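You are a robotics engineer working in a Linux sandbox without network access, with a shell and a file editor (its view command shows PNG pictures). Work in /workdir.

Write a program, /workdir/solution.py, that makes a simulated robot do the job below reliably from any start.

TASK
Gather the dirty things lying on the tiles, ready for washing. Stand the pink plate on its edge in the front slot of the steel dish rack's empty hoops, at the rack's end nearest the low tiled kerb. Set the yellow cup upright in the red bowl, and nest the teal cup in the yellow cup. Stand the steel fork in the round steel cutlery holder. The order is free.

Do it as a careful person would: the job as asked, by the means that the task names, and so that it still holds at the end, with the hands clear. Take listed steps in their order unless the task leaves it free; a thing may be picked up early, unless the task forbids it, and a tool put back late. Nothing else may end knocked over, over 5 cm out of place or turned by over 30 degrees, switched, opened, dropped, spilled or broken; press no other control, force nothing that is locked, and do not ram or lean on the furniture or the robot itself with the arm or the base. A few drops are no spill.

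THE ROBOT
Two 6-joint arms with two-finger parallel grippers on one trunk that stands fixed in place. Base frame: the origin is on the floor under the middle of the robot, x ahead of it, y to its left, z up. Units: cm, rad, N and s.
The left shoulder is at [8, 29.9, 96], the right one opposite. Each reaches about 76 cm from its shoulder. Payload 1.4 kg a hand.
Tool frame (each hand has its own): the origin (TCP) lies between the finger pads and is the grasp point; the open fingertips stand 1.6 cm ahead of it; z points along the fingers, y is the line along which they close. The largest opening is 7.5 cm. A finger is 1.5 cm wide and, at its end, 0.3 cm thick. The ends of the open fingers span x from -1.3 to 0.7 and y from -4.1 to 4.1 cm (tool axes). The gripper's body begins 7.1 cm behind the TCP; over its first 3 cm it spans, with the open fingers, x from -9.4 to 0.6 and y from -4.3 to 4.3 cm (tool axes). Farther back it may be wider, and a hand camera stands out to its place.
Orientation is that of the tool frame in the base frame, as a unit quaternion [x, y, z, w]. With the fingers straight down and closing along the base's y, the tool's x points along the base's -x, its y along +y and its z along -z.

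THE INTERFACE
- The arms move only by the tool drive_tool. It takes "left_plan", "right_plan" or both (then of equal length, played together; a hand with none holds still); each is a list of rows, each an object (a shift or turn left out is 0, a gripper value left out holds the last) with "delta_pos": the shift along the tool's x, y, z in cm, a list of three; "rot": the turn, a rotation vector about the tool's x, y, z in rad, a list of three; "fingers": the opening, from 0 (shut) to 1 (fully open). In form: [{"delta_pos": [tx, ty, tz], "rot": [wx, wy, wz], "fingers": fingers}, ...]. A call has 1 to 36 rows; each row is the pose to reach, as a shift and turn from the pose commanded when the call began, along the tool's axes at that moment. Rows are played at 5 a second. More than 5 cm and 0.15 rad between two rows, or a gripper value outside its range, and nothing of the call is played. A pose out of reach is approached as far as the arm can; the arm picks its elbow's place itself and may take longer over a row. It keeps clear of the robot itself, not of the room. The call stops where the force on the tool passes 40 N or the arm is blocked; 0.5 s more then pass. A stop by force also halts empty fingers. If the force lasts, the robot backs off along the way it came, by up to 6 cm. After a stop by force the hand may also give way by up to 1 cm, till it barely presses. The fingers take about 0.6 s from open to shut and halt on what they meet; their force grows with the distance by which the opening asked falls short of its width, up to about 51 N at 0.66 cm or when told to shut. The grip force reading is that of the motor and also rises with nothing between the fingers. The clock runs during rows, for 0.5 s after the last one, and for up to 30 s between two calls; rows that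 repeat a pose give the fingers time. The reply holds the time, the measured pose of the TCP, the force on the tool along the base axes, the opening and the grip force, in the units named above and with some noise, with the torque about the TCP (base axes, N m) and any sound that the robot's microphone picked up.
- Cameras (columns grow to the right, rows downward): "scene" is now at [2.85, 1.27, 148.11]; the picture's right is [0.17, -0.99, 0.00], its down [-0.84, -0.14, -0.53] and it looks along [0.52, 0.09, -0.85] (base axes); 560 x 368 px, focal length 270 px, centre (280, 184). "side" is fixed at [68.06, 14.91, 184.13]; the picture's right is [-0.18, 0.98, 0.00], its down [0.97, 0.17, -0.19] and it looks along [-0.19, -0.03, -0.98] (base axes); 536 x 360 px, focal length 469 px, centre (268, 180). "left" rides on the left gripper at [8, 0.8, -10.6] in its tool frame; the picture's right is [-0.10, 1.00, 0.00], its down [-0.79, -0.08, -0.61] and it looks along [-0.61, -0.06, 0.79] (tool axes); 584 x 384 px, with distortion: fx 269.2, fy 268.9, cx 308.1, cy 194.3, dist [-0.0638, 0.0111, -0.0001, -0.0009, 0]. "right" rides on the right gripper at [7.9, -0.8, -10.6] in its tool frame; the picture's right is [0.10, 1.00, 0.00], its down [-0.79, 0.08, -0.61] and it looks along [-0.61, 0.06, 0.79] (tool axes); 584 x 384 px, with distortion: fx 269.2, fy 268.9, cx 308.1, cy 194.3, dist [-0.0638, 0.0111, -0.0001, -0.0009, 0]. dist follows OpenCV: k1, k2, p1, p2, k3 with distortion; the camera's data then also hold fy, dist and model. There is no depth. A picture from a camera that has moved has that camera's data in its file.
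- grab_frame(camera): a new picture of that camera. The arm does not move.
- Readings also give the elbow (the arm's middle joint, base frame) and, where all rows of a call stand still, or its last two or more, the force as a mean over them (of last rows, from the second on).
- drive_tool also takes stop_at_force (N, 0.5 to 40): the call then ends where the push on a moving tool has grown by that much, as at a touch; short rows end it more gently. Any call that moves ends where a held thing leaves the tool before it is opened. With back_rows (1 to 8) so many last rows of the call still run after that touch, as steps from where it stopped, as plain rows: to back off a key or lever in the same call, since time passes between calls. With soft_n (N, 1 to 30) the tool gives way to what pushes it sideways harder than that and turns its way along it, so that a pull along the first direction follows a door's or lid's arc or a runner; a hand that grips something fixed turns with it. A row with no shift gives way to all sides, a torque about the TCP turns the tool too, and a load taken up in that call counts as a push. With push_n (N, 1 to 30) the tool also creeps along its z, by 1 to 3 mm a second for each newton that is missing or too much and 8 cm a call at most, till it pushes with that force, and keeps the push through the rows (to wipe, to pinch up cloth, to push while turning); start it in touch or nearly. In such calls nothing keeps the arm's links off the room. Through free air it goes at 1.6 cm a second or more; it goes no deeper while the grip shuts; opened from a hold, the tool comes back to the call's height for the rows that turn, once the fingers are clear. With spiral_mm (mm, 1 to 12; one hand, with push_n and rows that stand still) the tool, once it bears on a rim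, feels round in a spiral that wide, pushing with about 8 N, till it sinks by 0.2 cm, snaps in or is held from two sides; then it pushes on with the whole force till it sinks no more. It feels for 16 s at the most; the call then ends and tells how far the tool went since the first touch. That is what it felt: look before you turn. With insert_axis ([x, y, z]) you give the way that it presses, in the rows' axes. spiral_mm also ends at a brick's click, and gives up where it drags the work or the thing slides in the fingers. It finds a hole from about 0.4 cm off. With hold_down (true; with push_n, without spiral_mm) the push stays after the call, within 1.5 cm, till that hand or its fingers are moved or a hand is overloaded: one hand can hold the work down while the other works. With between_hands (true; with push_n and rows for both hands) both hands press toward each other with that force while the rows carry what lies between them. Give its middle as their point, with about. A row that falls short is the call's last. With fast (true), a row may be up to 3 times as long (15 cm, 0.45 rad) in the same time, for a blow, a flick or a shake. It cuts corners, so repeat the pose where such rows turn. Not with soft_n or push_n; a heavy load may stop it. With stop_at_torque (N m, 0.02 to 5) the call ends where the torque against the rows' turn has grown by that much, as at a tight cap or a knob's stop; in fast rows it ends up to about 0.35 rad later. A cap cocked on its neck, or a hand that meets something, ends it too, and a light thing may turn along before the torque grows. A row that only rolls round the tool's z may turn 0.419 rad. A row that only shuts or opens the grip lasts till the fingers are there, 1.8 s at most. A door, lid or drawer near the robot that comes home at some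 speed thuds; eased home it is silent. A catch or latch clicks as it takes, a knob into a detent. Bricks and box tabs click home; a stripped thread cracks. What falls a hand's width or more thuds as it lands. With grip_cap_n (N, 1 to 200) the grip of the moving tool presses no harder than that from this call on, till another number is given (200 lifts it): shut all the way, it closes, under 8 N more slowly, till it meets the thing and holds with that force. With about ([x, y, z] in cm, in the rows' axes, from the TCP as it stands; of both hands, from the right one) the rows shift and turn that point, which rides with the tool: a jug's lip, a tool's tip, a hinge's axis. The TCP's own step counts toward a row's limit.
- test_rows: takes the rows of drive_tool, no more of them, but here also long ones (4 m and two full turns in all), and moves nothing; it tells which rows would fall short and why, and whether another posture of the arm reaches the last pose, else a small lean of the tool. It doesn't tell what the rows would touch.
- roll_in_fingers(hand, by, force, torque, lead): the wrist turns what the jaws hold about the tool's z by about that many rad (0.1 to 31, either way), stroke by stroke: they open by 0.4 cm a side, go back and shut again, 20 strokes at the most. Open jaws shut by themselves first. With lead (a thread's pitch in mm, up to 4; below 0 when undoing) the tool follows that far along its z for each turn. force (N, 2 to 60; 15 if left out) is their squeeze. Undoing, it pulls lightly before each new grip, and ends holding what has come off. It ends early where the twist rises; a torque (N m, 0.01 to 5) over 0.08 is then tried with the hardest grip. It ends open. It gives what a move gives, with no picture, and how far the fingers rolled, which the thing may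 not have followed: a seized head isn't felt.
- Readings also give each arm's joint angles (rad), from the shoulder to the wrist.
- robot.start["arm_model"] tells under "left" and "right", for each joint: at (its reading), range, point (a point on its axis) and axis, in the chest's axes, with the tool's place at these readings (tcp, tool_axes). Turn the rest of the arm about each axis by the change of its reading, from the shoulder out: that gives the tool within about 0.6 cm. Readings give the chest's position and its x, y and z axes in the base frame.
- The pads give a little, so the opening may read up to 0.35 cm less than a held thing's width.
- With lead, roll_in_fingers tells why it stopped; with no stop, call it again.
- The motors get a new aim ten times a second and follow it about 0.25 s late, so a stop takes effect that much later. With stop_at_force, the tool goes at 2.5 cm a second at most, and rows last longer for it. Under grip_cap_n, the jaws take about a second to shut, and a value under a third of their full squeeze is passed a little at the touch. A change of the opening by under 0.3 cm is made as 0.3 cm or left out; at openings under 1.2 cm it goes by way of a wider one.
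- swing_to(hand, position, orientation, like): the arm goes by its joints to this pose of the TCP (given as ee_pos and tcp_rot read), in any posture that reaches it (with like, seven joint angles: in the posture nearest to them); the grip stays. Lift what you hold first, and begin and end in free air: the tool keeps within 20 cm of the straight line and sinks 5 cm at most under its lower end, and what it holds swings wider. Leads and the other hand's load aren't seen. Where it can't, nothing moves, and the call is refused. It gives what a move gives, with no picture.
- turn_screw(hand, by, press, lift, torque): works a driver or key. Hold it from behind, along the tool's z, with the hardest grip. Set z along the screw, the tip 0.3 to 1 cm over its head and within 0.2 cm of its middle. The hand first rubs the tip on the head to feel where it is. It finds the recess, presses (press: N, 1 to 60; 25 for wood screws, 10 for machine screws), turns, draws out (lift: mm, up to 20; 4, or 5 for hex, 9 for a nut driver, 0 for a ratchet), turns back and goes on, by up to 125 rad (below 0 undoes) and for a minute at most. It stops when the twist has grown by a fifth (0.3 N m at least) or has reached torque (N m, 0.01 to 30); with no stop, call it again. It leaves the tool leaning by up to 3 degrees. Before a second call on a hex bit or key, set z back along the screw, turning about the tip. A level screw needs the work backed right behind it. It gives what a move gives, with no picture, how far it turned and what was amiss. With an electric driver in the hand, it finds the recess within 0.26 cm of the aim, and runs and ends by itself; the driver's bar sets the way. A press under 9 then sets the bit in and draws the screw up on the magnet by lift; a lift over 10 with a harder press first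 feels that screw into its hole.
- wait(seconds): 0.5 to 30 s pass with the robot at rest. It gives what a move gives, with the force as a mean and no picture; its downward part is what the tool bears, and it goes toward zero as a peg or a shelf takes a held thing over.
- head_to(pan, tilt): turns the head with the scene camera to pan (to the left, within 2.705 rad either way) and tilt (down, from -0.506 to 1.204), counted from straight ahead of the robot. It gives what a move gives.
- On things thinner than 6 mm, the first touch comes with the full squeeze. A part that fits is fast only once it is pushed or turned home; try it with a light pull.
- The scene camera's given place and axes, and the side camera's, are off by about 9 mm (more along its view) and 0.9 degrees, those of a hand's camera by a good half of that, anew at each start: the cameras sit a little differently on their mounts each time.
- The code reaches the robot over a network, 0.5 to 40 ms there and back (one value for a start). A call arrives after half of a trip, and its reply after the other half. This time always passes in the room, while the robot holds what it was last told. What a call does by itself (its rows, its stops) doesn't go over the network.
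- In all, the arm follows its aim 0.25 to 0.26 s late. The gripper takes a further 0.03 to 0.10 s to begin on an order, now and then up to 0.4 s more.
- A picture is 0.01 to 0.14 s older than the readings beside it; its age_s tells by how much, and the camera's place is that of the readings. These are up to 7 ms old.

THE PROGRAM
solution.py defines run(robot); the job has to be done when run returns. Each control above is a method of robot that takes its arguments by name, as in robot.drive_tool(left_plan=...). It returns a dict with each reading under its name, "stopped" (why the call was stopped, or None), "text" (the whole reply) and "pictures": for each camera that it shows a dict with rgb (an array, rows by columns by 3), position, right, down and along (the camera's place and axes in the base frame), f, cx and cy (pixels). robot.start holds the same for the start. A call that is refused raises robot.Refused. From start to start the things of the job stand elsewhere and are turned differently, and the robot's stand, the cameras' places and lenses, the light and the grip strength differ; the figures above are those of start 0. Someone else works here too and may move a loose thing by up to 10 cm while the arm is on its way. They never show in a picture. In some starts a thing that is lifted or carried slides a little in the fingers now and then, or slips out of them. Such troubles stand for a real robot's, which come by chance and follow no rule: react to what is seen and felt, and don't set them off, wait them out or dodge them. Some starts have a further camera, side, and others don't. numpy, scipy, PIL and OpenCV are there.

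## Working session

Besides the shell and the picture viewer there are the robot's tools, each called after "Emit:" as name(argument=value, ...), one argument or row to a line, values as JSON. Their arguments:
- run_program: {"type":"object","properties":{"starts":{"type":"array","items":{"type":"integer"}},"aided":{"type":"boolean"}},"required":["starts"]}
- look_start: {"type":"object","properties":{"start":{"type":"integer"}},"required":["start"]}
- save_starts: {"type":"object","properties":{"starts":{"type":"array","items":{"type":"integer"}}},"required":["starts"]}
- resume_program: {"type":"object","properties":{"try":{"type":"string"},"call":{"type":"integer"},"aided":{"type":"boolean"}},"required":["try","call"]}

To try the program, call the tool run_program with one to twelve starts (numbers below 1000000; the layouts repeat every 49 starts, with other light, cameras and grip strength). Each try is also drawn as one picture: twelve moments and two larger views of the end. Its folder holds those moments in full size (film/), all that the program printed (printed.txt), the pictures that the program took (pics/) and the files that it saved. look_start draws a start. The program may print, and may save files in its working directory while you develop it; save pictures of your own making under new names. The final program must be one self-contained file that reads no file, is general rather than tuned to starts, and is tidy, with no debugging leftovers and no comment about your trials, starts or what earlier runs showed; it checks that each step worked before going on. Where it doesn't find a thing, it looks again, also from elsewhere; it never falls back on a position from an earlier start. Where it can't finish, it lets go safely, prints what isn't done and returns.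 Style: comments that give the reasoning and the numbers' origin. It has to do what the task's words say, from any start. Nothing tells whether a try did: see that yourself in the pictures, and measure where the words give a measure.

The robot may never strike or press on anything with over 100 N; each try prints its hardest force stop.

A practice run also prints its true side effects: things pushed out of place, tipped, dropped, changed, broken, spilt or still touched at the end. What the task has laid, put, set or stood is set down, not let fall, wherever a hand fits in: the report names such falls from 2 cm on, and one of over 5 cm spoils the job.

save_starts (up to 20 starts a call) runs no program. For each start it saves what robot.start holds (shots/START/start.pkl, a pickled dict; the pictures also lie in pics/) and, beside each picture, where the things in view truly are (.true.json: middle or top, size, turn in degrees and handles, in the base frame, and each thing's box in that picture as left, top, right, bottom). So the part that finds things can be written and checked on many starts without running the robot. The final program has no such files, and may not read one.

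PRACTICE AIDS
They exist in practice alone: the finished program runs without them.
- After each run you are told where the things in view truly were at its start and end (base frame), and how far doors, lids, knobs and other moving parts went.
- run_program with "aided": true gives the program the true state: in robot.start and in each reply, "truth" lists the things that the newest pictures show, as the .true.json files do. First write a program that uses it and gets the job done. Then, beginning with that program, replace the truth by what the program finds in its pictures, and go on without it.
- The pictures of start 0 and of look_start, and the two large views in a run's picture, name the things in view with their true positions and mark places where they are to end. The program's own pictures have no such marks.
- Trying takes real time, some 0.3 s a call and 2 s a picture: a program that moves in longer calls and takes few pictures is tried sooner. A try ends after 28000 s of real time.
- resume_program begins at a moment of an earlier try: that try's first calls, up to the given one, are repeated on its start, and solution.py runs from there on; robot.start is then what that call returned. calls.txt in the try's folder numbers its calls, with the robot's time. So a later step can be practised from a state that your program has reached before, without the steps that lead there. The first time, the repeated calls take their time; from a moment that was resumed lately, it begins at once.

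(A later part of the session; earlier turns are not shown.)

```bash
cd /workdir; cat src/p5_arm.py src/p6_job.py
```

```text
# --------------------------------------------------------------------------------------------
# An arm: where it truly is, and how it gets elsewhere
# --------------------------------------------------------------------------------------------
# The readings are off by an offset at each joint (most at the wrist), by a shift of the arm's
# foot, by a small turn of the hand camera about the fingertips and by the shoulder's sag under
# the outstretched arm. Their usual sizes, from comparing hand pictures with readings:
ARM_ERRORS = np.r_[np.array([0.9, 0.9, 0.9, 2.7, 2.2, 2.7]) * DEG, 1.2, 1.0, 0.6, [0.3 * DEG] * 3, 0.6 * DEG]
USUAL_SAG = 1.4 * DEG
PICTURE_NOISE = np.diag([0.12] * 3 + [0.3 * DEG] * 3) ** 2     # what those errors leave unexplained
LEAST_SLACK = 0.07                             # the robot itself keeps 0.05 rad off the joints' ends


def true_joints(q, errors):
    outreach = math.sin(q[1]) + 0.6 * math.sin(q[1] + q[2] - FOREARM_KINK) - 0.9   # the shoulder's load
    return q + errors[:6] + (0, (USUAL_SAG + errors[12]) * outreach, 0, 0, 0, 0)


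class Arm:
    def __init__(self, place, name):
        self.place, self.name, self.side = place, name, 1 if name == "left" else -1
        self.errors, self.doubt = np.zeros(len(ARM_ERRORS)), np.diag(ARM_ERRORS ** 2)
        self.thing, self.held = None, None     # what the hand holds, and its pose in the tool frame
        view = View(place.reading["pictures"][name])
        self.stated_eye = inverse(forward(self.side, self.q)) @ view.pose
        self.eye, _ = fit_hand_camera(view.at(self.stated_eye), self.gap)

    @property
    def q(self):
        return np.delete(self.place.reading[self.name + "_joint angles"], 2)   # the third is fixed

    @property
    def gap(self):
        return self.place.reading[self.name + "_finger_gap"]

    def tool(self, q=None, errors=None):
        """The tool's true pose in the room at the joint readings q."""
        q, errors = self.q if q is None else q, self.errors if errors is None else errors
        return self.place.base @ shift(*errors[6:9]) @ forward(self.side, true_joints(q, errors))

    def posture(self, tool):
        """The joint readings at which the tool truly has this pose; None if out of reach."""
        q = backward(self.side, inverse(self.place.base @ shift(*self.errors[6:9])) @ tool)
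        return None if q is None else 2 * q - true_joints(q, self.errors)

    def camera(self, q):
        """The hand camera's pose, how it changes with the errors, and its covariance."""
        def pose(errors):
            return self.tool(q, errors) @ twist(np.r_[0, 0, 0, errors[9:12]]) @ self.eye

        back = inverse(pose(self.errors))
        slope = jacobian(lambda errors: untwist(back @ pose(errors)), self.errors)
        return inverse(back), slope, slope @ self.doubt @ slope.T + PICTURE_NOISE

    def look(self):
        """Takes a hand picture. Its tile joints place it, and correct the arm's errors as well."""
        view = View(self.place.robot.grab_frame(camera=self.name)["pictures"][self.name])
        q = backward(self.side, view.pose @ inverse(self.stated_eye))
        pose, slope, prior = self.camera(self.q if q is None else q)
        view = view.at(pose)
        # Joints are only found within 3 cm, so try several starts while the wrist is still unsure.
        variances, ways = np.linalg.eigh(prior[3:, 3:])
        spans = [(0, -1.5, 1.5) if variance > DEG ** 2 else (0,) for variance in variances]
        spread = prior[:, 3:] @ ways / np.sqrt(variances)
        fits = [register(view, prior, spread @ span) for span in itertools.product(*spans)]
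        x, posterior, agreeing = max(fits, key=lambda fit: fit[2])
        if agreeing >= 4 and x @ np.linalg.solve(prior, x) < 40:
            gain = self.doubt @ slope.T @ np.linalg.inv(prior)       # a Kalman filter's update
            self.errors = self.errors + gain @ x
            self.doubt = self.doubt - gain @ (prior - posterior) @ gain.T
            view = view.at(view.pose @ twist(x))
        return view

    def unsureness(self, q, after=None):
        """Standard deviation (cm) of the fingertips' place at q, now or after a look from a posture."""
        doubt = self.doubt
        if after is not None:
            _, slope, prior = self.camera(after)
            doubt = doubt - doubt @ slope.T @ np.linalg.solve(prior + PICTURE_NOISE, slope @ doubt)
        slope = jacobian(lambda errors: self.tool(q, errors)[:3, 3], self.errors)
        return math.sqrt(np.trace(slope @ doubt @ slope.T))

    # ---- free space ----

    def spheres(self, q=None, gap=None, loaded=True):
        """The hand's spheres with its load, and the links' spheres, in the room."""
        foot = self.place.base @ shift(*self.errors[6:9])
        *frames, tool = links(self.side, true_joints(self.q if q is None else q, self.errors))
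        hand = hand_spheres(self.gap if gap is None else gap)
        if self.thing and loaded:
            hand = np.vstack([hand, carry_spheres(self.held, self.thing.spheres)])
        return (carry_spheres(foot @ tool, hand),
                np.vstack([carry_spheres(foot @ f, s) for f, s in zip(frames, LINK_SPHERES)]))

    def clearance(self, q, obstacles, gap=None, loaded=True):
        boxes, cylinders, others = obstacles
        hand, arm = self.spheres(q, gap, loaded)
        both = np.vstack([hand, arm])
        return min(box_gaps(both, boxes).min(), cylinder_gaps(both, cylinders).min(),
                   sphere_gaps(both, others).min(),
                   box_gaps(carry_spheres(inverse(self.place.base), hand), OWN_BOXES).min(),
                   sphere_gaps(hand, arm[:4]).min() + 2)    # the arm's own shape is known better

    def steps(self, start, end, length=3.2):
        """Postures after start up to end, turning all joints evenly; a row allows 5 cm, 0.15 rad."""
        count = 1
        while True:
            path = [start + (end - start) * k / count for k in range(count + 1)]
            poses = [forward(self.side, q) for q in path]
            worst = max(max(d / length, a / (0.035 * length))
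                        for d, a in map(apart, poses, poses[1:]))
            if worst <= 1:
                return path[1:]
            count = max(count + 1, math.ceil(count * worst))

    def route(self, start, end, obstacles, gap=None):
        """A free way between two postures, direct or by way of others; None if there is none."""
        def room(q):
            return self.clearance(q, obstacles, gap)

        tight = [(self.tool(q)[:3, 3], room(q)) for q in (start, end)]

        def free(q):
            # 2.5 cm covers the soft arm's lag; near a tighter start or end, less has to do.
            at = self.tool(q)[:3, 3]
            return room(q) > min(2.5, *(c - 0.2 + 0.15 * np.linalg.norm(at - p) for p, c in tight))

        def way(*stops):
            path = []
            for a, b in zip(stops, stops[1:]):
                path += self.steps(a, b)
                if not all(map(free, path[::-1])):
                    return None
            return path

        def raised(q, height):
            q = self.posture(shift(z=height) @ self.tool(q))
            return q if slack(q) > LEAST_SLACK else None

        middle = (start + end) / 2
        detours = [[]]
        for height in (4, 8, 13, 19):
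            detours += [[raised(middle, height)], [raised(start, height)], [raised(end, height)],
                        [raised(start, height), raised(end, height)]]
        spread = np.random.default_rng(0).normal(size=(300, 6)) * np.linspace(0.15, 0.7, 300)[:, None]
        detours += [[q] for q in middle + spread if slack(q) > LEAST_SLACK]
        for stops in detours:
            if all(q is not None and free(q) for q in stops):
                path = way(start, *stops, end)
                if path:
                    return path
        return None

    # ---- moving ----

    def play(self, path, gap=None, **options):
        """Drives through postures. Rows count from the last command, which is near the reading."""
        while path:
            here = inverse(forward(self.side, self.q))
            rows = []
            for q in path[:36]:
                six = untwist(here @ forward(self.side, q))
                if rows and np.linalg.norm(six[3:]) > 2.8:           # a rotation vector flips at pi
                    break
                rows.append({"delta_pos": six[:3].tolist(), "rot": six[3:].tolist()})
                if gap is not None:
                    rows[-1]["fingers"] = gap / FULL_GAP
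            path = path[len(rows):]
            self.place.note(self.place.robot.drive_tool(**{self.name + "_plan": rows}, **options))
            if self.place.reading["stopped"]:
                raise Trouble(f"the {self.name} arm was stopped: {self.place.reading['stopped']}")
            if path:
                path = self.steps(self.q, path[0]) + path[1:]

    def fingers(self, gap, **options):
        rows = [{"fingers": gap / FULL_GAP}] * 2
        self.place.note(self.place.robot.drive_tool(**{self.name + "_plan": rows}, **options))

    def travel(self, goal, gap=None):
        """Goes through free space to a posture."""
        if goal is None:
            raise Trouble(f"the {self.name} arm cannot reach")
        path = self.route(self.q, goal, self.place.obstacles(self), max(self.gap, gap or 0))
        if path is None:
            raise Trouble(f"the {self.name} arm has no free way")
        self.play(path, gap)

    def glide(self, goal, step=1.2, within=None):
        """Moves the tool straight to a pose.

        With within (cm) it goes on till the joints' friction is made up for, which is for free
        air only. Without, it is one move, and a touch presses with just 6 N for each cm too far.
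        """
        for _ in range(4):
            distance, angle = apart(self.tool(), goal)
            count = max(1, math.ceil(max(distance / step, angle / (0.04 * step))))
            path = [self.posture(pose) for pose in between(self.tool(), goal, count)]
            if any(q is None for q in path):
                raise Trouble(f"the {self.name} arm cannot reach")
            self.play(path)
            distance, angle = apart(self.tool(), goal)
            if within is None or max(distance, 8 * angle) < within:
                return

    def lower(self, goal, press=0.3):
        """Comes down to a pose in which something rests; returns how far above it that ended."""
        for _ in range(2):
            self.glide(shift(z=-press) @ goal, step=0.8)
            above = self.tool()[2, 3] - goal[2, 3]
            if above < 0.3:
                break
        return above


# --------------------------------------------------------------------------------------------
# Knowing the place: where the things are, where they belong, and from where to see them
# --------------------------------------------------------------------------------------------
WORK_MIDDLE = np.array([-35.0, -12.0, TILES])
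YELLOW_SEAT, TEAL_SEAT = 76.0, 80.5            # the bowl's floor; the taper stops a cup 4.5 cm higher
UNKNOWN_THINGS = (COUNTER_EDGE, -10, -52, 24, 0, HOLDER_TOP + 0.5)   # all of them fit under this box
LOOKOUTS = [(-48, -22), (-48, 8), (-28, 5), (-30, -30), (-48, -40), (-36, -12)]   # cover the tiles


def pointing(heading, pitch, roll=0.0):
    """A tool orientation: fingers down, raised by pitch toward the heading, then rolled."""
    return turn(2, heading) @ turn(1, -pitch) @ FINGERS_DOWN @ turn(2, roll)


def in_slot(x, lean, up=0.0, spin=0.0):
    """The plate on edge, hollow side to the front and leaning that way; spin turns it in itself.

    Its rim rests at x on the two rails, 7.9 cm to each side and thus 7.2 cm below its middle.
    """
    return (shift(x, -0.3, RAIL_TOP - 0.1 + up) @ turn(1, -lean) @ shift(z=7.2)
            @ turn(1, -math.pi / 2) @ shift(z=-3.3) @ turn(2, spin))


class Workplace:
    def __init__(self, robot):
        self.robot, self.reading = robot, robot.start
        self.base = None                       # the robot's base in the room frame
        self.plate = Round("pink plate", PLATE_RINGS, (-55, -10), 0.24, PLATE_SPHERES)
        self.bowl = Round("red bowl", BOWL_RINGS, (-10, 22), 0.45)
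        self.yellow = Round("yellow cup", CUP_RINGS, (26, 65), 0.42, CUP_SPHERES)
        self.teal = Round("teal cup", CUP_RINGS, (160, 205), 0.28, CUP_SPHERES)
        self.holder = Round("cutlery holder", HOLDER_RINGS)
        self.fork = Thing("fork", FORK_POINTS, FORK_SPHERES)
        self.things = [self.bowl, self.teal, self.yellow, self.plate, self.holder, self.fork]
        self.placed = set()                    # the things last seen where they belong
        self.searching = True                  # while so, something unseen may be anywhere
        self.arms = [Arm(self, "left"), Arm(self, "right")]

    def note(self, reply):
        self.reading = reply

    def obstacles(self, arm, ignore=()):
        boxes = np.vstack([FIXED_BOXES, UNKNOWN_THINGS]) if self.searching else FIXED_BOXES
        cylinders = list(FIXED_CYLINDERS)
        for thing in self.things:
            if thing.pose is not None and thing not in ignore and thing is not arm.thing:
                points = carry(thing.pose, thing.points)
                middle = (points.min(0) + points.max(0))[:2] / 2
                cylinders.append((*middle, np.linalg.norm(points[:, :2] - middle, axis=1).max(),
                                  points[:, 2].max()))
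        other = self.arms[arm is self.arms[0]]
        return boxes, np.array(cylinders), np.vstack(other.spheres())

    # ---- the head camera ----

    def set_base(self, view, camera):
        """Takes the stand from a head picture; the counter is level, so only its turn counts."""
        stand = camera @ inverse(view.pose)
        x, y, _ = carry(inverse(stand), WORK_MIDDLE)
        self.base = shift(*WORK_MIDDLE[:2]) @ turn(2, math.atan2(stand[1, 0], stand[0, 0])) @ shift(-x, -y)
        self.scene_correction = inverse(self.base @ view.pose) @ camera

    def find_room(self):
        view = View(self.reading["pictures"]["scene"])
        pan = self.reading["head pan, tilt"][0]
        for aside in (0, 0.5, -0.5, None):
            camera, match = locate_room(view)
            if match > 0.12:                   # 0.15 with half of the hoops hidden, 0.3 with all
                self.set_base(view, camera)
                x, y, z = carry(inverse(self.base), WORK_MIDDLE + (8, 0, 0)) - (0, 0, 148)
                self.note(self.robot.head_to(pan=math.atan2(y, x), tilt=math.atan2(-z, math.hypot(x, y))))
                return
            if aside is not None:
                self.note(self.robot.head_to(pan=pan + aside, tilt=0.8))
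                view = View(self.robot.grab_frame(camera="scene")["pictures"]["scene"])
        raise Trouble("the dish rack is not in sight")

    def overview(self):
        view = View(self.robot.grab_frame(camera="scene")["pictures"]["scene"])
        view = view.at(self.base @ view.pose @ self.scene_correction)
        x, _, agreeing = register(view, np.diag([0.4] * 3 + [0.4 * DEG] * 3) ** 2)
        return view.at(view.pose @ twist(x)) if agreeing >= 8 else view

    # ---- the hand cameras ----

    def park(self, arm):
        """Folds an arm that is over the tiles out to its own side, as far as the room allows."""
        hand, _ = arm.spheres()
        if hand[:, 1].max() < -44 or hand[:, 1].min() > 40:
            return
        obstacles = self.obstacles(arm)
        postures = [np.array([-yaw * DEG, lean, 1.65 - lean, 1.45, math.pi / 2, 0])
                    for yaw in range(70, -21, -10) for lean in (-0.1, -0.3)]
        goal = max(postures, key=lambda q: min(arm.clearance(q, obstacles), 5))
        if np.abs(arm.q - goal).max() > 0.1:
            arm.travel(goal)

    def viewpoints(self, arm, target):
        """Free postures from which the hand camera sees the target past the fingers, with costs."""
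        obstacles, found = self.obstacles(arm), []
        x, y, _ = target - carry(self.base, (6, 30 * arm.side, 0))
        sight = arm.eye[:3, :3] @ unit((0, -0.3, 1))         # the picture's free upper half
        for distance, pitch, swing, roll in itertools.product(
                (28, 34, 42), (-15, 0, 15, 30, 45), (0, -35, 35), (0, -70, 70)):
            pose = (shift(*target) @ pointing(math.atan2(y, x) + swing * DEG, pitch * DEG, roll * DEG)
                    @ shift(*-(arm.eye[:3, 3] + distance * sight)))
            q = arm.posture(pose)
            if slack(q) > 0.15 and arm.clearance(q, obstacles) > 5:
                steep = math.acos(-(pose[:3, :3] @ sight)[2])
                found.append((distance / 10 + 3 * steep + abs(swing) / 50 + abs(roll) / 80, q))
        return sorted(found, key=lambda f: f[0])

    def calibrate(self, arm, poses):
        """Shows the tile joints to the hand camera until the fingertips' place in these poses is known."""
        postures = [arm.posture(pose) for pose in poses]
        for target in ((-36, -12), (-32, -6), (-40, -22), (-36, -12), (-42, -6)):
            worst = max(postures, key=arm.unsureness)
            if arm.unsureness(worst) < 0.28:
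                return
            choices = self.viewpoints(arm, np.array([*target, TILES]))[:40]
            if choices:
                arm.travel(min(choices, key=lambda c: arm.unsureness(worst, after=c[1]) + c[0] / 60)[1])
                arm.look()
        if max(map(arm.unsureness, postures)) > 0.7:
            raise Trouble(f"the {arm.name} hand camera finds no tile joints")

    # ---- finding the things ----

    def see(self, view, thing):
        """The thing's pose in a view, and whether that is where it belongs; None if it is unseen."""
        if thing is self.holder:
            pose, score = search_holder(view)
            return (pose, False) if score > 0.42 else None           # other rings stay under 0.4
        if thing is self.fork:
            pose, score = search_fork(view, self.things[:-1])
            return (pose, False) if score > 0.17 else None
        if thing is self.plate:
            pose, share = fit_outline(view, thing, in_slot(-0.5, 0), LOOSE)
            if share > 0.4 and abs(carry(pose, (0, 0, 2))[0]) < 4 and abs(pose[2, 2]) < 0.35:
                return pose, True
        elif thing is not self.bowl and self.bowl.pose is not None:
            seat = shift(*self.bowl.pose[:2, 3], YELLOW_SEAT if thing is self.yellow else TEAL_SEAT)
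            if thing is self.yellow and self.teal in self.placed:
                return seat, True              # hidden, but nothing else holds the teal cup there
            pose, share = fit_outline(view, thing, seat, SLIDING / 3)
            if share > 0.3 and apart(pose, seat)[0] < 2:
                return pose, True
        pose, share = search_standing(view, thing)
        return (pose, False) if share > 0.2 else None

    def survey(self):
        """Finds all things anew: with the head, and what is hidden from it with a hand."""
        self.searching = True
        for arm in self.arms:
            self.park(arm)
        missing = [thing for thing in self.things if not (thing is self.fork and thing in self.placed)]
        spots = [thing.pose[:2, 3] for thing in missing if thing.pose is not None]

        def take_in(view):
            for thing in list(missing):
                seen = self.see(view, thing)
                if seen:
                    thing.pose = seen[0]
                    (self.placed.add if seen[1] else self.placed.discard)(thing)
                    missing.remove(thing)

        take_in(self.overview())
        spots = [thing.pose[:2, 3] for thing in missing if thing.pose is not None] + LOOKOUTS
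        while missing and spots:
            target = np.array([*spots.pop(0), TILES + 3])
            choices = [(cost, arm, q) for arm in self.arms for cost, q in self.viewpoints(arm, target)[:1]]
            if choices:
                _, arm, q = min(choices, key=lambda choice: choice[0])
                self.calibrate(arm, [arm.tool(q)])
                arm.travel(q)
                take_in(arm.look())
                self.park(arm)
        for thing in missing:
            thing.pose = None
            self.placed.discard(thing)
        self.searching = False
```

```bash
cd /workdir; cat src/p7_steps.py
```

```text
# --------------------------------------------------------------------------------------------
# The job
# --------------------------------------------------------------------------------------------
class Grip:
    """Tool poses in a thing's frame: to look at it from, to start the last bit from, to hold it."""

    def __init__(self, hover, near, hold, opening, force, widths):
        self.hover, self.near, self.hold = hover, near, hold
        self.opening, self.force, self.widths = opening, force, widths


def cup_grip(azimuth, sense, pitch):
    """A pinch of the wall, 2.4 cm below the rim; the cup is too wide to be taken from outside."""
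    hold = turn(2, azimuth) @ shift(3.5, 0, 7.2) @ pointing(sense * math.pi / 2, pitch)
    return Grip(shift(z=5.5) @ hold, shift(z=3.2) @ hold, hold, 4.0, 25, (0.2, 1.1))


def plate_grip(azimuth, roll, depth=4.0):
    """A bite along the sloping wall. Only one that spans both flange and wall keeps its angle."""
    rim = (turn(2, azimuth) @ shift(10.7, 0, 3.2) @ pointing(math.pi, math.pi / 2 - PLATE_BITE)
           @ shift(x=-0.3) @ turn(2, roll) @ shift(z=-1.6))
    return Grip(shift(z=2.5) @ rim @ shift(z=-3), rim @ shift(z=-1.2), rim @ shift(z=depth), 3.0, 200, (0.5, 1.5))


def fork_grip(x, facing, tilt, aside):
    """A pinch at x along the fork with the tips on the tiles, tilted along and across it."""
    hold = (shift(x, 0, 0.2) @ turn(0, aside) @ pointing(0, tilt, math.pi if facing > 0 else 0)
            @ shift(z=-1.5))
    # The hand camera sees what is less than 6 cm to its side of the fingers.
    unseen = carry(inverse(shift(z=7) @ hold), fork_points(np.array([-9.0, 9.0])))[:, 0].max() - 6
    hover = shift(facing * max(0, unseen) / math.cos(tilt), 0, 7) @ hold
    return Grip(hover, shift(z=2) @ hold, hold, 3.2, 200, (0.12, 1.5))


PLATE_BITE = 27 * DEG                          # the fingers' slope; the plate's wall has about 30


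def slot_way(lean, spin):
    """The plate's poses from above the hoops down to the rails, a good cm clear of both hoops."""
    x = 0.5 + 0.06 * (lean / DEG - 35)
    return [in_slot(x - 0.26 * up, lean, up, spin) for up in (11.5, 7, 2.5, 0)]


def in_holder(end, azimuth, lean, roll):
    """The fork in the holder's frame, one end on the floor and leaning just short of the rim."""
    foot, neck = fork_points(np.array([9.7, -1.5]) * end)
    way = neck - foot
    upright = turn(1, math.atan2(way[2], way[0]) - math.pi / 2) @ shift(*-foot)
    x = min(1.5, 2.8 - (HOLDER_TOP - HOLDER_FLOOR) * math.tan(lean))
    return (turn(2, azimuth) @ shift(x, 0, HOLDER_FLOOR - TILES) @ turn(1, lean) @ turn(2, roll) @ upright)


class Job(Workplace):
    def __init__(self, robot):
        super().__init__(robot)
        self.tried = []                        # (arm, tool pose) of each grip that was begun
        self.origin = None                     # the tool's pose where the thing in hand was taken

    # ---- choosing ----

    def effort(self, arm, poses, obstacles, gap):
        """Grows as poses come close to the arm's limits or to obstacles; infinite beyond them."""
        postures = list(itertools.takewhile(lambda q: slack(q) > LEAST_SLACK, map(arm.posture, poses)))
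        if len(postures) < len(poses):
            return math.inf
        reach = min(map(slack, postures)) - LEAST_SLACK
        room = min(arm.clearance(q, obstacles, gap, loaded=False) for q in postures)
        return 0.1 / min(reach, 0.5) + 1.5 / min(room, 4) if room > 0 else math.inf

    def taking(self, arm, thing, grip, obstacles):
        """The effort of taking a thing; a grip like one that has gone wrong counts for more."""
        hold = thing.pose @ grip.hold
        poses = [thing.pose @ grip.hover, shift(z=2) @ hold, shift(z=5) @ hold]
        if slack(arm.posture(hold)) <= LEAST_SLACK:
            return math.inf
        again = sum(other is arm and np.all(np.less(apart(pose, hold), (4, 0.6))) for other, pose in self.tried)
        return self.effort(arm, poses, obstacles, grip.opening) + 0.5 * again

    def easiest(self, options, thing):
        effort, *best = min(options, key=lambda option: option[0], default=(math.inf,))
        if effort == math.inf:
            raise Trouble(f"no arm can take the {thing.name} and bring it to its place")
        return best

    # ---- taking and letting go ----

    def refit(self, view, thing):
        """Places a thing as the hand camera sees it, so that what is left of the arm's error cancels."""
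        if thing is self.fork:
            pose, score = search_fork(view, self.things[:-1])
            seen = score > 0.22
        elif thing is self.holder:
            pose, score = search_holder(view)
            seen = score > 0.35
        else:
            pose, share = fit_outline(view, thing, thing.pose, np.array([1.5, 1.5, 0.4, 0, 0, 0]))
            seen = share > 0.25
        if not seen or np.any(np.greater(apart(pose, thing.pose), (2.5, 0.3))):
            raise Trouble(f"the {thing.name} is not where it was")
        thing.pose = pose

    def reach_for(self, arm, thing, grip):
        self.tried.append((arm, thing.pose @ grip.hold))
        arm.travel(arm.posture(thing.pose @ grip.hover), gap=grip.opening)
        self.refit(arm.look(), thing)
        arm.glide(thing.pose @ grip.near, within=0.25)

    def close(self, arm, grip):
        arm.fingers(0, grip_cap_n=grip.force)
        return grip.widths[0] < arm.gap < grip.widths[1]

    def lift(self, arm, thing, held):
        self.origin = arm.tool()
        arm.thing, arm.held = thing, held
        arm.glide(shift(z=5) @ self.origin)
        self.check_hand(arm)

    def check_hand(self, arm):
        if arm.gap < 0.15:
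            raise Trouble(f"the {arm.thing.name} has slipped from the fingers")

    def look_in_hand(self, arm):
        """Measures how the round thing in hand sits now; it may have slid."""
        view = arm.look()
        pose, share = fit_outline(view, arm.thing, arm.tool() @ arm.held, LOOSE / 2)
        if share < 0.3:
            raise Trouble(f"the {arm.thing.name} does not sit in the fingers as it should")
        arm.held = inverse(arm.tool()) @ pose
        return view

    def let_go(self, arm, opening):
        arm.thing.pose = arm.tool() @ arm.held
        arm.fingers(opening)
        arm.thing = None

    def back_out(self, arm):
        """Draws the open fingers straight back, clear of what they were around."""
        for length in (6, 4):
            goal = arm.tool() @ shift(z=-length)
            if slack(arm.posture(goal)) > 0.05:
                return arm.glide(goal, within=0.8)
        arm.glide(shift(z=5) @ arm.tool(), within=0.8)

    def recover(self):
        """After trouble: puts back what is still in hand and gets the fingers clear."""
        for arm in self.arms:
            if arm.thing and arm.gap > 0.15:
                lowest = carry(self.origin @ arm.held, arm.thing.points)[:, 2].min()
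                rest = shift(z=TILES - lowest) @ self.origin
                arm.travel(arm.posture(shift(z=4) @ rest))
                arm.lower(rest)
            arm.thing = None
            if arm.gap < 2.5:
                arm.fingers(3)
            if arm.tool()[2, 3] < HOLDER_TOP + 3 and on_counter(arm.tool()[:2, 3]):
                self.back_out(arm)

    # ---- the steps ----

    def set_cup(self, cup, container, level):
        seat = shift(*container.pose[:2, 3], level)
        above = 87.0 - level                   # 3 cm over the yellow cup's rim
        options = []
        for arm, sense, pitch in itertools.product(self.arms, (1, -1), (20, 10, 30, 42)):
            there, here = self.obstacles(arm, (cup, self.yellow, self.bowl)), self.obstacles(arm, (cup,))
            grips = [cup_grip(a * DEG, sense, pitch * DEG) for a in range(0, 360, 15)]
            takes = [self.taking(arm, cup, grip, here) for grip in grips]
            puts = [self.effort(arm, [seat @ grip.hold, shift(z=above) @ seat @ grip.hold,
                                      seat @ grip.hold @ shift(z=-6)], there, 3) for grip in grips]
            options.append((min(takes) + min(puts) + abs(pitch - 20) / 50,
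                            arm, grips[np.argmin(takes)], grips[np.argmin(puts)]))
        arm, grip, put = self.easiest(options, cup)
        spin = put.hold @ inverse(grip.hold)

        self.calibrate(arm, [cup.pose @ grip.hold, seat @ put.hold])
        self.reach_for(arm, cup, grip)
        arm.glide(cup.pose @ grip.hold)
        if not self.close(arm, grip):
            raise Trouble(f"the fingers missed the {cup.name}'s wall")
        self.lift(arm, cup, inverse(grip.hold))

        arm.travel(arm.posture(shift(z=above) @ seat @ put.hold))
        self.check_hand(arm)
        self.refit(self.look_in_hand(arm), container)
        seat = container.pose @ shift(z=level - (TILES if container is self.bowl else YELLOW_SEAT))
        goal = seat @ spin @ inverse(arm.held)
        arm.glide(shift(z=1.5 if container is self.bowl else 4.3) @ goal, within=0.2)
        if arm.lower(goal) > 1.5:
            raise Trouble(f"the {cup.name} does not go down into the {container.name}")
        self.let_go(arm, 2.5)
        self.back_out(arm)

    def set_yellow(self):
        self.set_cup(self.yellow, self.bowl, YELLOW_SEAT)

    def nest_teal(self):
        if self.yellow not in self.placed:
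            raise Trouble("the yellow cup is not in the bowl yet")
        self.set_cup(self.teal, self.yellow, TEAL_SEAT)

    def push_poses(self, arm, tool, spin):
        """Tool poses in which the lower fingertip tips the released plate upright; None if too far."""
        tip = np.array([0, -math.copysign(2.25, tool[2, 1]), 1.6])
        start, end = carry(tool, tip), carry(in_slot(-0.5, 3 * DEG, 0, spin), (8.3, 0, 2.7))
        for pitch in range(0, 41, 5):          # a flatter hand reaches farther
            poses = [shift(*start + (end - start) * k + UP * math.sin(k * math.pi))
                     @ turn(1, -pitch * DEG * k) @ shift(*-start) @ tool for k in (0.25, 0.5, 0.75, 1)]
            if min(slack(arm.posture(pose)) for pose in poses) > LEAST_SLACK + 0.02:
                return poses
        return None

    def slot_options(self, arm, held):
        """Efforts of standing the plate in the slot with each lean and spin."""
        obstacles = self.obstacles(arm, (self.plate,))
        for lean, spin in itertools.product((35, 40, 45), range(-40, 41, 10)):
            poses = [pose @ inverse(held) for pose in slot_way(lean * DEG, spin * DEG)]
            effort = self.effort(arm, poses, obstacles, 4.5)
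            if effort < math.inf and self.push_poses(arm, poses[-1], spin * DEG):
                yield effort + (lean - 35) / 10 + abs(spin) / 60, lean * DEG, spin * DEG

    def rack_plate(self):
        """The rack is too far for a hand from above, so the plate goes in leaning and is then tipped up."""
        plate, options = self.plate, []
        for arm, roll in itertools.product(self.arms, (math.pi / 2, -math.pi / 2)):
            held = inverse(plate_grip(0, roll).hold)
            effort, lean, spin = min(self.slot_options(arm, held), default=(math.inf, 0, 0))
            obstacles = self.obstacles(arm, (plate,))
            for azimuth in range(0, 360, 10) if effort < math.inf else ():
                grip = plate_grip(azimuth * DEG, roll)
                options.append((effort + self.taking(arm, plate, grip, obstacles), arm, grip, held, lean, spin))
        arm, grip, held, lean, spin = self.easiest(options, plate)

        self.calibrate(arm, [plate.pose @ grip.hold, slot_way(lean, spin)[-1] @ inverse(held)])
        self.reach_for(arm, plate, grip)
        for deeper in (0, 0.5, 1.0):
            arm.glide(plate.pose @ grip.hold @ shift(z=deeper), step=0.8)
            if self.close(arm, grip):
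                break
            arm.fingers(grip.opening)
        else:
            raise Trouble("the fingers get no firm bite on the plate")
        self.lift(arm, plate, held)

        self.look_in_hand(arm)
        lean, spin = self.easiest(self.slot_options(arm, arm.held), plate)
        arm.travel(arm.posture(slot_way(lean, spin)[0] @ inverse(arm.held)))
        self.check_hand(arm)
        self.look_in_hand(arm)
        lean, spin = self.easiest(self.slot_options(arm, arm.held), plate)
        *way, rest = [pose @ inverse(arm.held) for pose in slot_way(lean, spin)]
        for pose in way:
            arm.glide(pose, step=0.8, within=0.35)
        if arm.lower(rest) > 1.5:
            raise Trouble("the plate does not go down between the hoops")
        arm.fingers(2.0)
        self.let_go(arm, 4.5)
        poses = self.push_poses(arm, arm.tool(), spin) or self.push_poses(arm, rest, spin)
        for pose in poses:
            arm.glide(pose, step=0.6)
        arm.glide(poses[-1])
        plate.pose = in_slot(-0.5, 0)
        self.back_out(arm)

    def holder_options(self, arm, grip):
        """Efforts of standing the fork in the holder, by preference with its dirty end down."""
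        boxes, cylinders, others = self.obstacles(arm, (self.fork, self.holder))
        rim = carry(self.holder.pose, circle(HOLDER_RIM, HOLDER_TOP - TILES, 24))
        obstacles = (boxes, np.vstack([cylinders, (*self.holder.pose[:2, 3], 5, HOLDER_TOP - 6)]),
                     np.vstack([others, np.column_stack([rim, np.full(len(rim), 0.2)])]))
        for end, azimuth, lean, roll in itertools.product((1, -1), range(0, 360, 20), (18, 28), range(0, 360, 45)):
            inside = in_holder(end, azimuth * DEG, lean * DEG, roll * DEG)
            rest = self.holder.pose @ inside @ grip.hold
            if rest[2, 2] < 0:
                effort = self.effort(arm, [rest, shift(z=14) @ rest, rest @ shift(z=-4)], obstacles, 3)
                yield effort + 0.8 * (end < 0) + (lean - 18) / 50 + 0.3 * (roll % 180 != 0), inside

    def stand_fork(self):
        fork, takes, options = self.fork, [], []
        for arm in self.arms:
            obstacles = self.obstacles(arm, (fork,))
            for x, facing, tilt, aside in itertools.product(
                    (-4.5, -2, 0.5), (1, -1), range(-30, 31, 15), (0, -20, 20)):
                grip = fork_grip(x, facing, tilt * DEG, aside * DEG)
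                takes.append((self.taking(arm, fork, grip, obstacles) + abs(aside) / 25, arm, grip))
        for effort, arm, grip in sorted(takes, key=lambda take: take[0]):
            if effort + 0.6 < min((option[0] for option in options), default=math.inf):
                more, inside = min(self.holder_options(arm, grip), key=lambda option: option[0])
                options.append((effort + more, arm, grip, inside))
        arm, grip, inside = self.easiest(options, fork)

        self.calibrate(arm, [fork.pose @ grip.hold, self.holder.pose @ inside @ grip.hold])
        self.reach_for(arm, fork, grip)
        arm.lower(fork.pose @ grip.hold, press=0.6)          # the tips must touch the tiles
        if not self.close(arm, grip):
            raise Trouble("the fingers missed the fork")
        self.lift(arm, fork, inverse(grip.hold))

        arm.travel(arm.posture(shift(z=14) @ self.holder.pose @ inside @ grip.hold))
        self.check_hand(arm)
        self.overview()
        self.refit(arm.look(), self.holder)
        rest = self.holder.pose @ inside @ inverse(arm.held)
        arm.glide(shift(z=12.5) @ rest, within=0.5)
        arm.glide(shift(z=2.5) @ rest)
        if arm.lower(rest) > 3:
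            raise Trouble("the fork does not go down into the holder")
        self.let_go(arm, 3.0)
        self.back_out(arm)
        arm.look()
        self.placed.add(fork)

    def work(self):
        """Returns what is left undone."""
        steps = {self.yellow: (self.set_yellow, self.bowl), self.teal: (self.nest_teal, self.yellow),
                 self.plate: (self.rack_plate, self.plate), self.fork: (self.stand_fork, self.holder)}
        attempts = dict.fromkeys(steps, 0)
        self.find_room()
        while True:
            self.survey()
            ready = [thing for thing, (_, needed) in steps.items() if thing not in self.placed
                     and thing.pose is not None and needed.pose is not None and attempts[thing] < 5]
            if not ready:
                return [thing.name for thing in steps if thing not in self.placed]
            thing = min(ready, key=lambda thing: attempts[thing] // 3)
            attempts[thing] += 1
            try:
                steps[thing][0]()
            except Trouble as trouble:
                print(f"{thing.name}: {trouble}")
                self.recover()


def run(robot):
    undone = Job(robot).work()
    print("Not done: " + ", ".join(undone) if undone else "All four things are in their places.")
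```

```bash
cd /workdir; cat dev/dbg.py dev/lib.py dev/fake.py dev/t_plan.py dev/t_fork2.py dev/mont.py; ls; ls runs 2>/dev/null | head -30
```

```text
# ---- experiment helpers ----
import pickle
np.set_printoptions(precision=2,suppress=True,linewidth=170)
_log=open('log.txt','w'); _views=[]
def log(*a): print(*a,file=_log,flush=True)
def desc(P):
    return f"{P[:3,3]} z-axis {P[:3,2]} tilt {math.degrees(math.acos(max(-1,min(1,P[2,2])))):.1f}"
_look=Arm.look
def _look2(self):
    v=_look(self); _views.append((self.name,dict(v.__dict__),self.tool(),self.gap)); pickle.dump(_views,open('views.pkl','wb')); log('  look',len(_views)-1,self.name,'sd %.2f'%self.unsureness(self.q)); return v
Arm.look=_look2
_ov=Workplace.overview
def _ov2(self):
    v=_ov(self); _views.append(('scene',dict(v.__dict__),None,None)); pickle.dump(_views,open('views.pkl','wb')); log('  overview',len(_views)-1); return v
Workplace.overview=_ov2
_play=Arm.play
def _play2(self,path,*a,**k):
    goal=self.tool(path[-1]); n=len(path)
    try: _play(self,path,*a,**k)
    finally:
        r=self.job.reading; T=self.tool()
        log(f"   t={r['t']:.1f} {self.name} {n} rows at",T[:3,3],'err',T[:3,3]-goal[:3,3],'%.1f deg'%(apart(T,goal)[1]/DEG),'F',np.array(r[self.name+'_force']),'gap',self.gap,r[self.name+'_grasp_force'],'slack %.2f'%slack(self.q),r['stopped'] or '',[l for l in r['text'].split('\n') if any(w in l.lower() for w in('reach','sound','heard','thud','micro','left the'))] or '')
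Arm.play=_play2
_fing=Arm.fingers
def _fing2(self,gap,**k):
    _fing(self,gap,**k); r=self.job.reading; log(f"   t={r['t']:.1f} fingers",gap,'->',self.gap,r[self.name+'_grasp_force'],self.tool()[:3,3],'F',np.array(r[self.name+'_force']),r['stopped'] or '',[l for l in r['text'].split('\n') if any(w in l.lower() for w in('sound','heard','thud','micro'))] or '')
Arm.fingers=_fing2
def truth(job,r=None):
    r=r or job.robot.grab_frame(camera='side'); T={t['name']:t for t in r['truth']}
    if not hasattr(job,'W'):
        t={t['name']:t for t in job.robot.start['truth']}['left front plate slot']; job.W=inverse(shift(t['top'][0],t['top'][1])@turn(2,math.radians(t['yaw']+90))); job.Wyaw=t['yaw']+90
    return {n:dict(c=carry(job.W,t['centre']),tilt=t.get('tilt'),yaw=t.get('yaw',0)-job.Wyaw,z=t.get('foot_top_z'),size=t.get('size')) for n,t in T.items() if 'centre' in t}
def tlog(job,*names):
    T=truth(job)
    for n in names: log('  TRUTH',n,T.get(n))
    return T
def setup(robot,cls=None):
    job=(cls or Workplace)(robot); v=job.find_room()
    for th in job.rounds[:4]: th.pose,_=search_standing(v,th)
    T=truth(job,robot.start)
    job.holder.pose=shift(*T['steel spoon holder']['c'][:2],75) if 'steel spoon holder' in T else shift(-30,-30,75)
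    for a in job.arms: job.park(a)
    job.aim_head(WORK_MIDDLE+(8,0,0)); v=job.overview(); T={**T,**truth(job,job.robot.grab_frame(camera='scene'))}
    for th in job.rounds[:4]:
        th.pose,q=search_standing(v,th); log(th.name,th.pose[:2,3],'q %.2f'%q,'err',th.pose[:2,3]-T[th.name]['c'][:2])
    job.holder.pose=shift(*T['steel spoon holder']['c'][:2],75)
    return job,T
import sys,pickle,glob,json,time,os
sys.path.insert(0,'/workdir/dev')
for f in sorted(glob.glob('/workdir/src/p[0-9]*.py')): exec(compile(open(f).read(),f,'exec'))
np.set_printoptions(precision=2,suppress=True,linewidth=170)
def load(i):
    s=pickle.load(open(f'/workdir/shots/{i}/start.pkl','rb'))
    T={}
    for f in glob.glob(f'/workdir/shots/{i}/pics/*.true.json'):
        for t in json.load(open(f))['things']: T[t['name']]=t
    return s,T
def trueroom(T):
    t=T['left front plate slot']; return inverse(shift(t['top'][0],t['top'][1])@turn(2,math.radians(t['yaw']+90)))
_C=None
def regview(i,cam='scene'):
    global _C
    if _C is None: _C=pickle.load(open('/workdir/dev/cams.pkl','rb'))
    s,T=load(i); c=_C[(i,cam)]; G=shift(*c.t); G[:3,:3]=c.R
    return View(s['pictures'][cam]).at(G)
def views(run):
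    out=[]
    for n,d,T,g in pickle.load(open(f'/workdir/runs/{run}/views.pkl','rb')):
        v=View.__new__(View); v.__dict__=d; v.toolpose=T; v.gap=g; v.cam=n; out.append(v)
    return out
def mk():
    return dict(plate=Round("pink plate", PLATE_RINGS, (-55, -10), 0.24),bowl=Round("red bowl", BOWL_RINGS, (-10, 22), 0.45),yellow=Round("yellow cup", CUP_RINGS, (26, 65), 0.42),teal=Round("teal cup", CUP_RINGS, (160, 205), 0.28))
def overlay(v,items,text=''):
    im=v.rgb.copy()
    for th,P in items:
        if th.hues:
            cs,_=cv2.findContours(th.coloured(v),cv2.RETR_LIST,cv2.CHAIN_APPROX_NONE); cv2.drawContours(im,cs,-1,(0,0,255),1)
        if P is not None:
            cs,_=cv2.findContours(convex_mask(v,carry(P,th.points)),cv2.RETR_LIST,cv2.CHAIN_APPROX_NONE); cv2.drawContours(im,cs,-1,(0,255,0),1)
    cv2.putText(im,text,(5,15),0,.5,(255,255,0),1); return im
def sheet(ims,cols=3,out='/workdir/m0.png',size=(584,384)):
    ims=[cv2.resize(i,size) if i.shape[1::-1]!=size else i for i in ims]
    while len(ims)%cols: ims.append(ims[0]*0)
    cv2.imwrite(out,np.vstack([np.hstack(ims[k:k+cols]) for k in range(0,len(ims),cols)])[...,::-1])
from lib import *
import lib
class FakeRobot:
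    """ideal kinematic robot"""
    class Refused(Exception): pass
    def __init__(s,st): s.start=st; s.r=dict(st); s.rows=0; s.calls=0
    def drive_tool(s,left_plan=None,right_plan=None,**k):
        h,sd,rows=('left',1,left_plan) if left_plan else ('right',-1,right_plan)
        T=forward(sd,np.delete(s.r[h+'_joint angles'],2)); prev=T; s.r=dict(s.r); s.calls+=1
        for r in rows:
            P=T@twist(np.r_[r.get('delta_pos',[0]*3),r.get('rot',[0]*3)]); d=apart(P,prev); assert d[0]<5 and d[1]<.15,d; prev=P; s.rows+=1
            if 'fingers' in r: s.r[h+'_finger_gap']=max(.7,7.5*r['fingers'])
        s.r[h+'_joint angles']=np.insert(backward(sd,P),2,0); s.r['stopped']=None
        return s.r
    def head_to(s,**k): return s.r
def fakejob(i,cls=None):
    s,T=load(i); lib.fit_hand_camera=lambda v,g:(v.pose,1)
    j=(cls or Job)(FakeRobot(s)); j.base=trueroom(T); j.T=T
    for th,ns in ((j.plate,['pink plate']),(j.bowl,['red bowl','dirty bowl']),(j.yellow,['yellow cup']),(j.teal,['teal cup']),(j.holder,['steel spoon holder','spoon holder'])):
        t=T[[n for n in ns if n in T][0]]; c=carry(j.base,t.get('centre') or t['top']); th.pose=shift(c[0],c[1],75)
    t=T['fork']; j.fork.pose=j.base@shift(t['centre'][0],t['centre'][1],75)@turn(2,t['yaw']*DEG)
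    return j
from fake import *
def look(self):
    _,slope,prior=self.camera(self.q); self.doubt=self.doubt-self.doubt@slope.T@np.linalg.solve(prior+PICTURE_NOISE,slope@self.doubt); self.place.looks+=1
Arm.look=look; Job.refit=lambda s,v,t:None; Job.look_in_hand=lambda s,a:None; Job.overview=lambda s:None
_e=Job.easiest
def e(s,o,t):
    o=list(o); r=_e(s,o,t); 
    if isinstance(r[0],Arm): s.out.append(f'{t.name[:4]} {r[0].name[0]} {min(x[0] for x in o):.1f}'+(f' l{r[3]/DEG:.0f} s{r[4]/DEG:.0f}' if t is s.plate else '')+(f' x{carry(r[1].hold,(0,0,1.5))[0]:.1f} f{np.sign(r[1].hold[0,0]):+.0f} t{math.asin(r[1].hold[0,2])/DEG:.0f} s{math.asin(r[1].hold[1,2])/DEG:.0f} {"tines" if r[2][2,0]<0 else "handle"}' if t is s.fork else ''))
    return r
Job.easiest=e
def go(i,seed=0):
    j=fakejob(i); j.out=[]; j.looks=0; t0=time.time()
    if seed:
        rng=np.random.default_rng(seed*100+i); th=j.things[rng.integers(6)]
        for _ in range(200):
            a=rng.uniform(0,6.3); P=shift(*rng.uniform(5,10)*np.array([math.cos(a),math.sin(a)]))@th.pose; pts=carry(P,th.points)
            if -56<P[0,3] and pts[:,0].max()<-13 and pts[:,1].max()<23 and np.linalg.norm(pts[:,:2]-(-36,-63),axis=1).min()>16 and all(np.linalg.norm(pts[:,:2]-o.pose[:2,3],axis=1).min()>getattr(o,'radius',1)+1 and np.linalg.norm(P[:2,3]-o.pose[:2,3])>6 for o in j.things if o is not th): j.out.append(f'[{th.name} {P[:2,3].round()}]'); th.pose=P; break
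    for st,th in ((j.set_yellow,j.yellow),(j.nest_teal,j.teal),(j.rack_plate,j.plate),(j.stand_fork,j.fork)):
        try:
            j.searching=True
            for a in j.arms: j.park(a)
            j.searching=False
            st(); j.placed.add(th)
        except Trouble as t:
            j.out.append(f'!!{th.name}: {str(t)[:40]}')
            try: j.recover()
            except Trouble as t: j.out.append(f'!!!{t}')
    try:
        for a in j.arms: j.park(a)
    except Trouble as t: j.out.append(f'!!!{t}')
    return f'{i} '+' | '.join(j.out)+f' rows {j.robot.rows} looks {j.looks} {time.time()-t0:.0f}s'
if __name__=='__main__':
    from multiprocessing import Pool
    seed=int(sys.argv[1]); L=[int(a) for a in sys.argv[2:]] or range(40)
    with Pool(2) as p:
        for r in p.starmap(go,[(i,seed) for i in L]): print(r)
from fake import *
def why(j,arm,P,o,gap=3):
    q=arm.posture(P)
    if q is None: return 'far'
    if slack(q)<.07:
        m=np.r_[q-JOINT_LOW,JOINT_HIGH-q,(q[2]-FOREARM_KINK)/2]; k=m.argmin(); return 'far' if k==12 else f'q{k%6}{"-+"[k//6]}'
    h,a=arm.spheres(q,gap); b=np.vstack([h,a])
    G=dict(box=box_gaps(b,o[0]),cyl=cylinder_gaps(b,o[1]),oth=sphere_gaps(b,o[2]),own=box_gaps(carry_spheres(inverse(j.base),h),OWN_BOXES),slf=sphere_gaps(h,a[:4])+2)
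    n=min(G,key=lambda k:G[k].min()); i,k=np.unravel_index(G[n].argmin(),G[n].shape)
    return f'{n}{k}s{i}:{G[n].min():.1f}'
if __name__=='__main__':
  for i in (3,7,12,13,34):
    j=fakejob(i)
    for a in j.arms: j.park(a)
    j.searching=False; j.yellow.pose=shift(z=1)@j.bowl.pose; j.teal.pose=shift(z=5.5)@j.bowl.pose; j.plate.pose=in_slot(-.5,0)
    print('start',i)
    for arm in j.arms[1:]:
        o=j.obstacles(arm,(j.fork,))
        for sense in (1,-1):
            print(' pick',arm.name,sense,[why(j,arm,shift(z=2)@j.fork.pose@fork_grip(sense,t*DEG).hold,o) for t in (30,15,0,-15,-30)])
            for tilt in (15,):
                g=fork_grip(sense,tilt*DEG)
                for up in (0,14): print('   ',up,' '.join(why(j,arm,shift(z=up)@in_holder(j.holder,a*DEG)@g.hold,o) for a in range(0,360,20)))
import sys
from PIL import Image,ImageDraw
def mont(files,out,cols=3,scale=1):
    ims=[Image.open(f).convert('RGB') for f in files]
    w,h=int(584*scale),int(384*scale)
    im=Image.new('RGB',(w*min(cols,len(ims)),h*((len(ims)+cols-1)//cols)))
    for i,(f,a) in enumerate(zip(files,ims)):
        if scale!=1: a=a.resize((int(a.width*scale),int(a.height*scale)),Image.LANCZOS)
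        ImageDraw.Draw(a).text((3,3),f.split('/')[-1],fill=(255,255,0))
        im.paste(a,(w*(i%cols),h*(i//cols)))
    im.save(out)
if __name__=='__main__': mont(sys.argv[4:],sys.argv[1],int(sys.argv[2]),float(sys.argv[3]))
a.png
b.png
dev
dump.py
m0.png
m1.png
m2.png
m3.png
pics
runs
shots
solution.py
src
start0
t.py
t2.py
003_start1
004_start1
005_start27
005_start36
005_start39
005_start7
006_start25
007_start1
008_start1
009_start25
```

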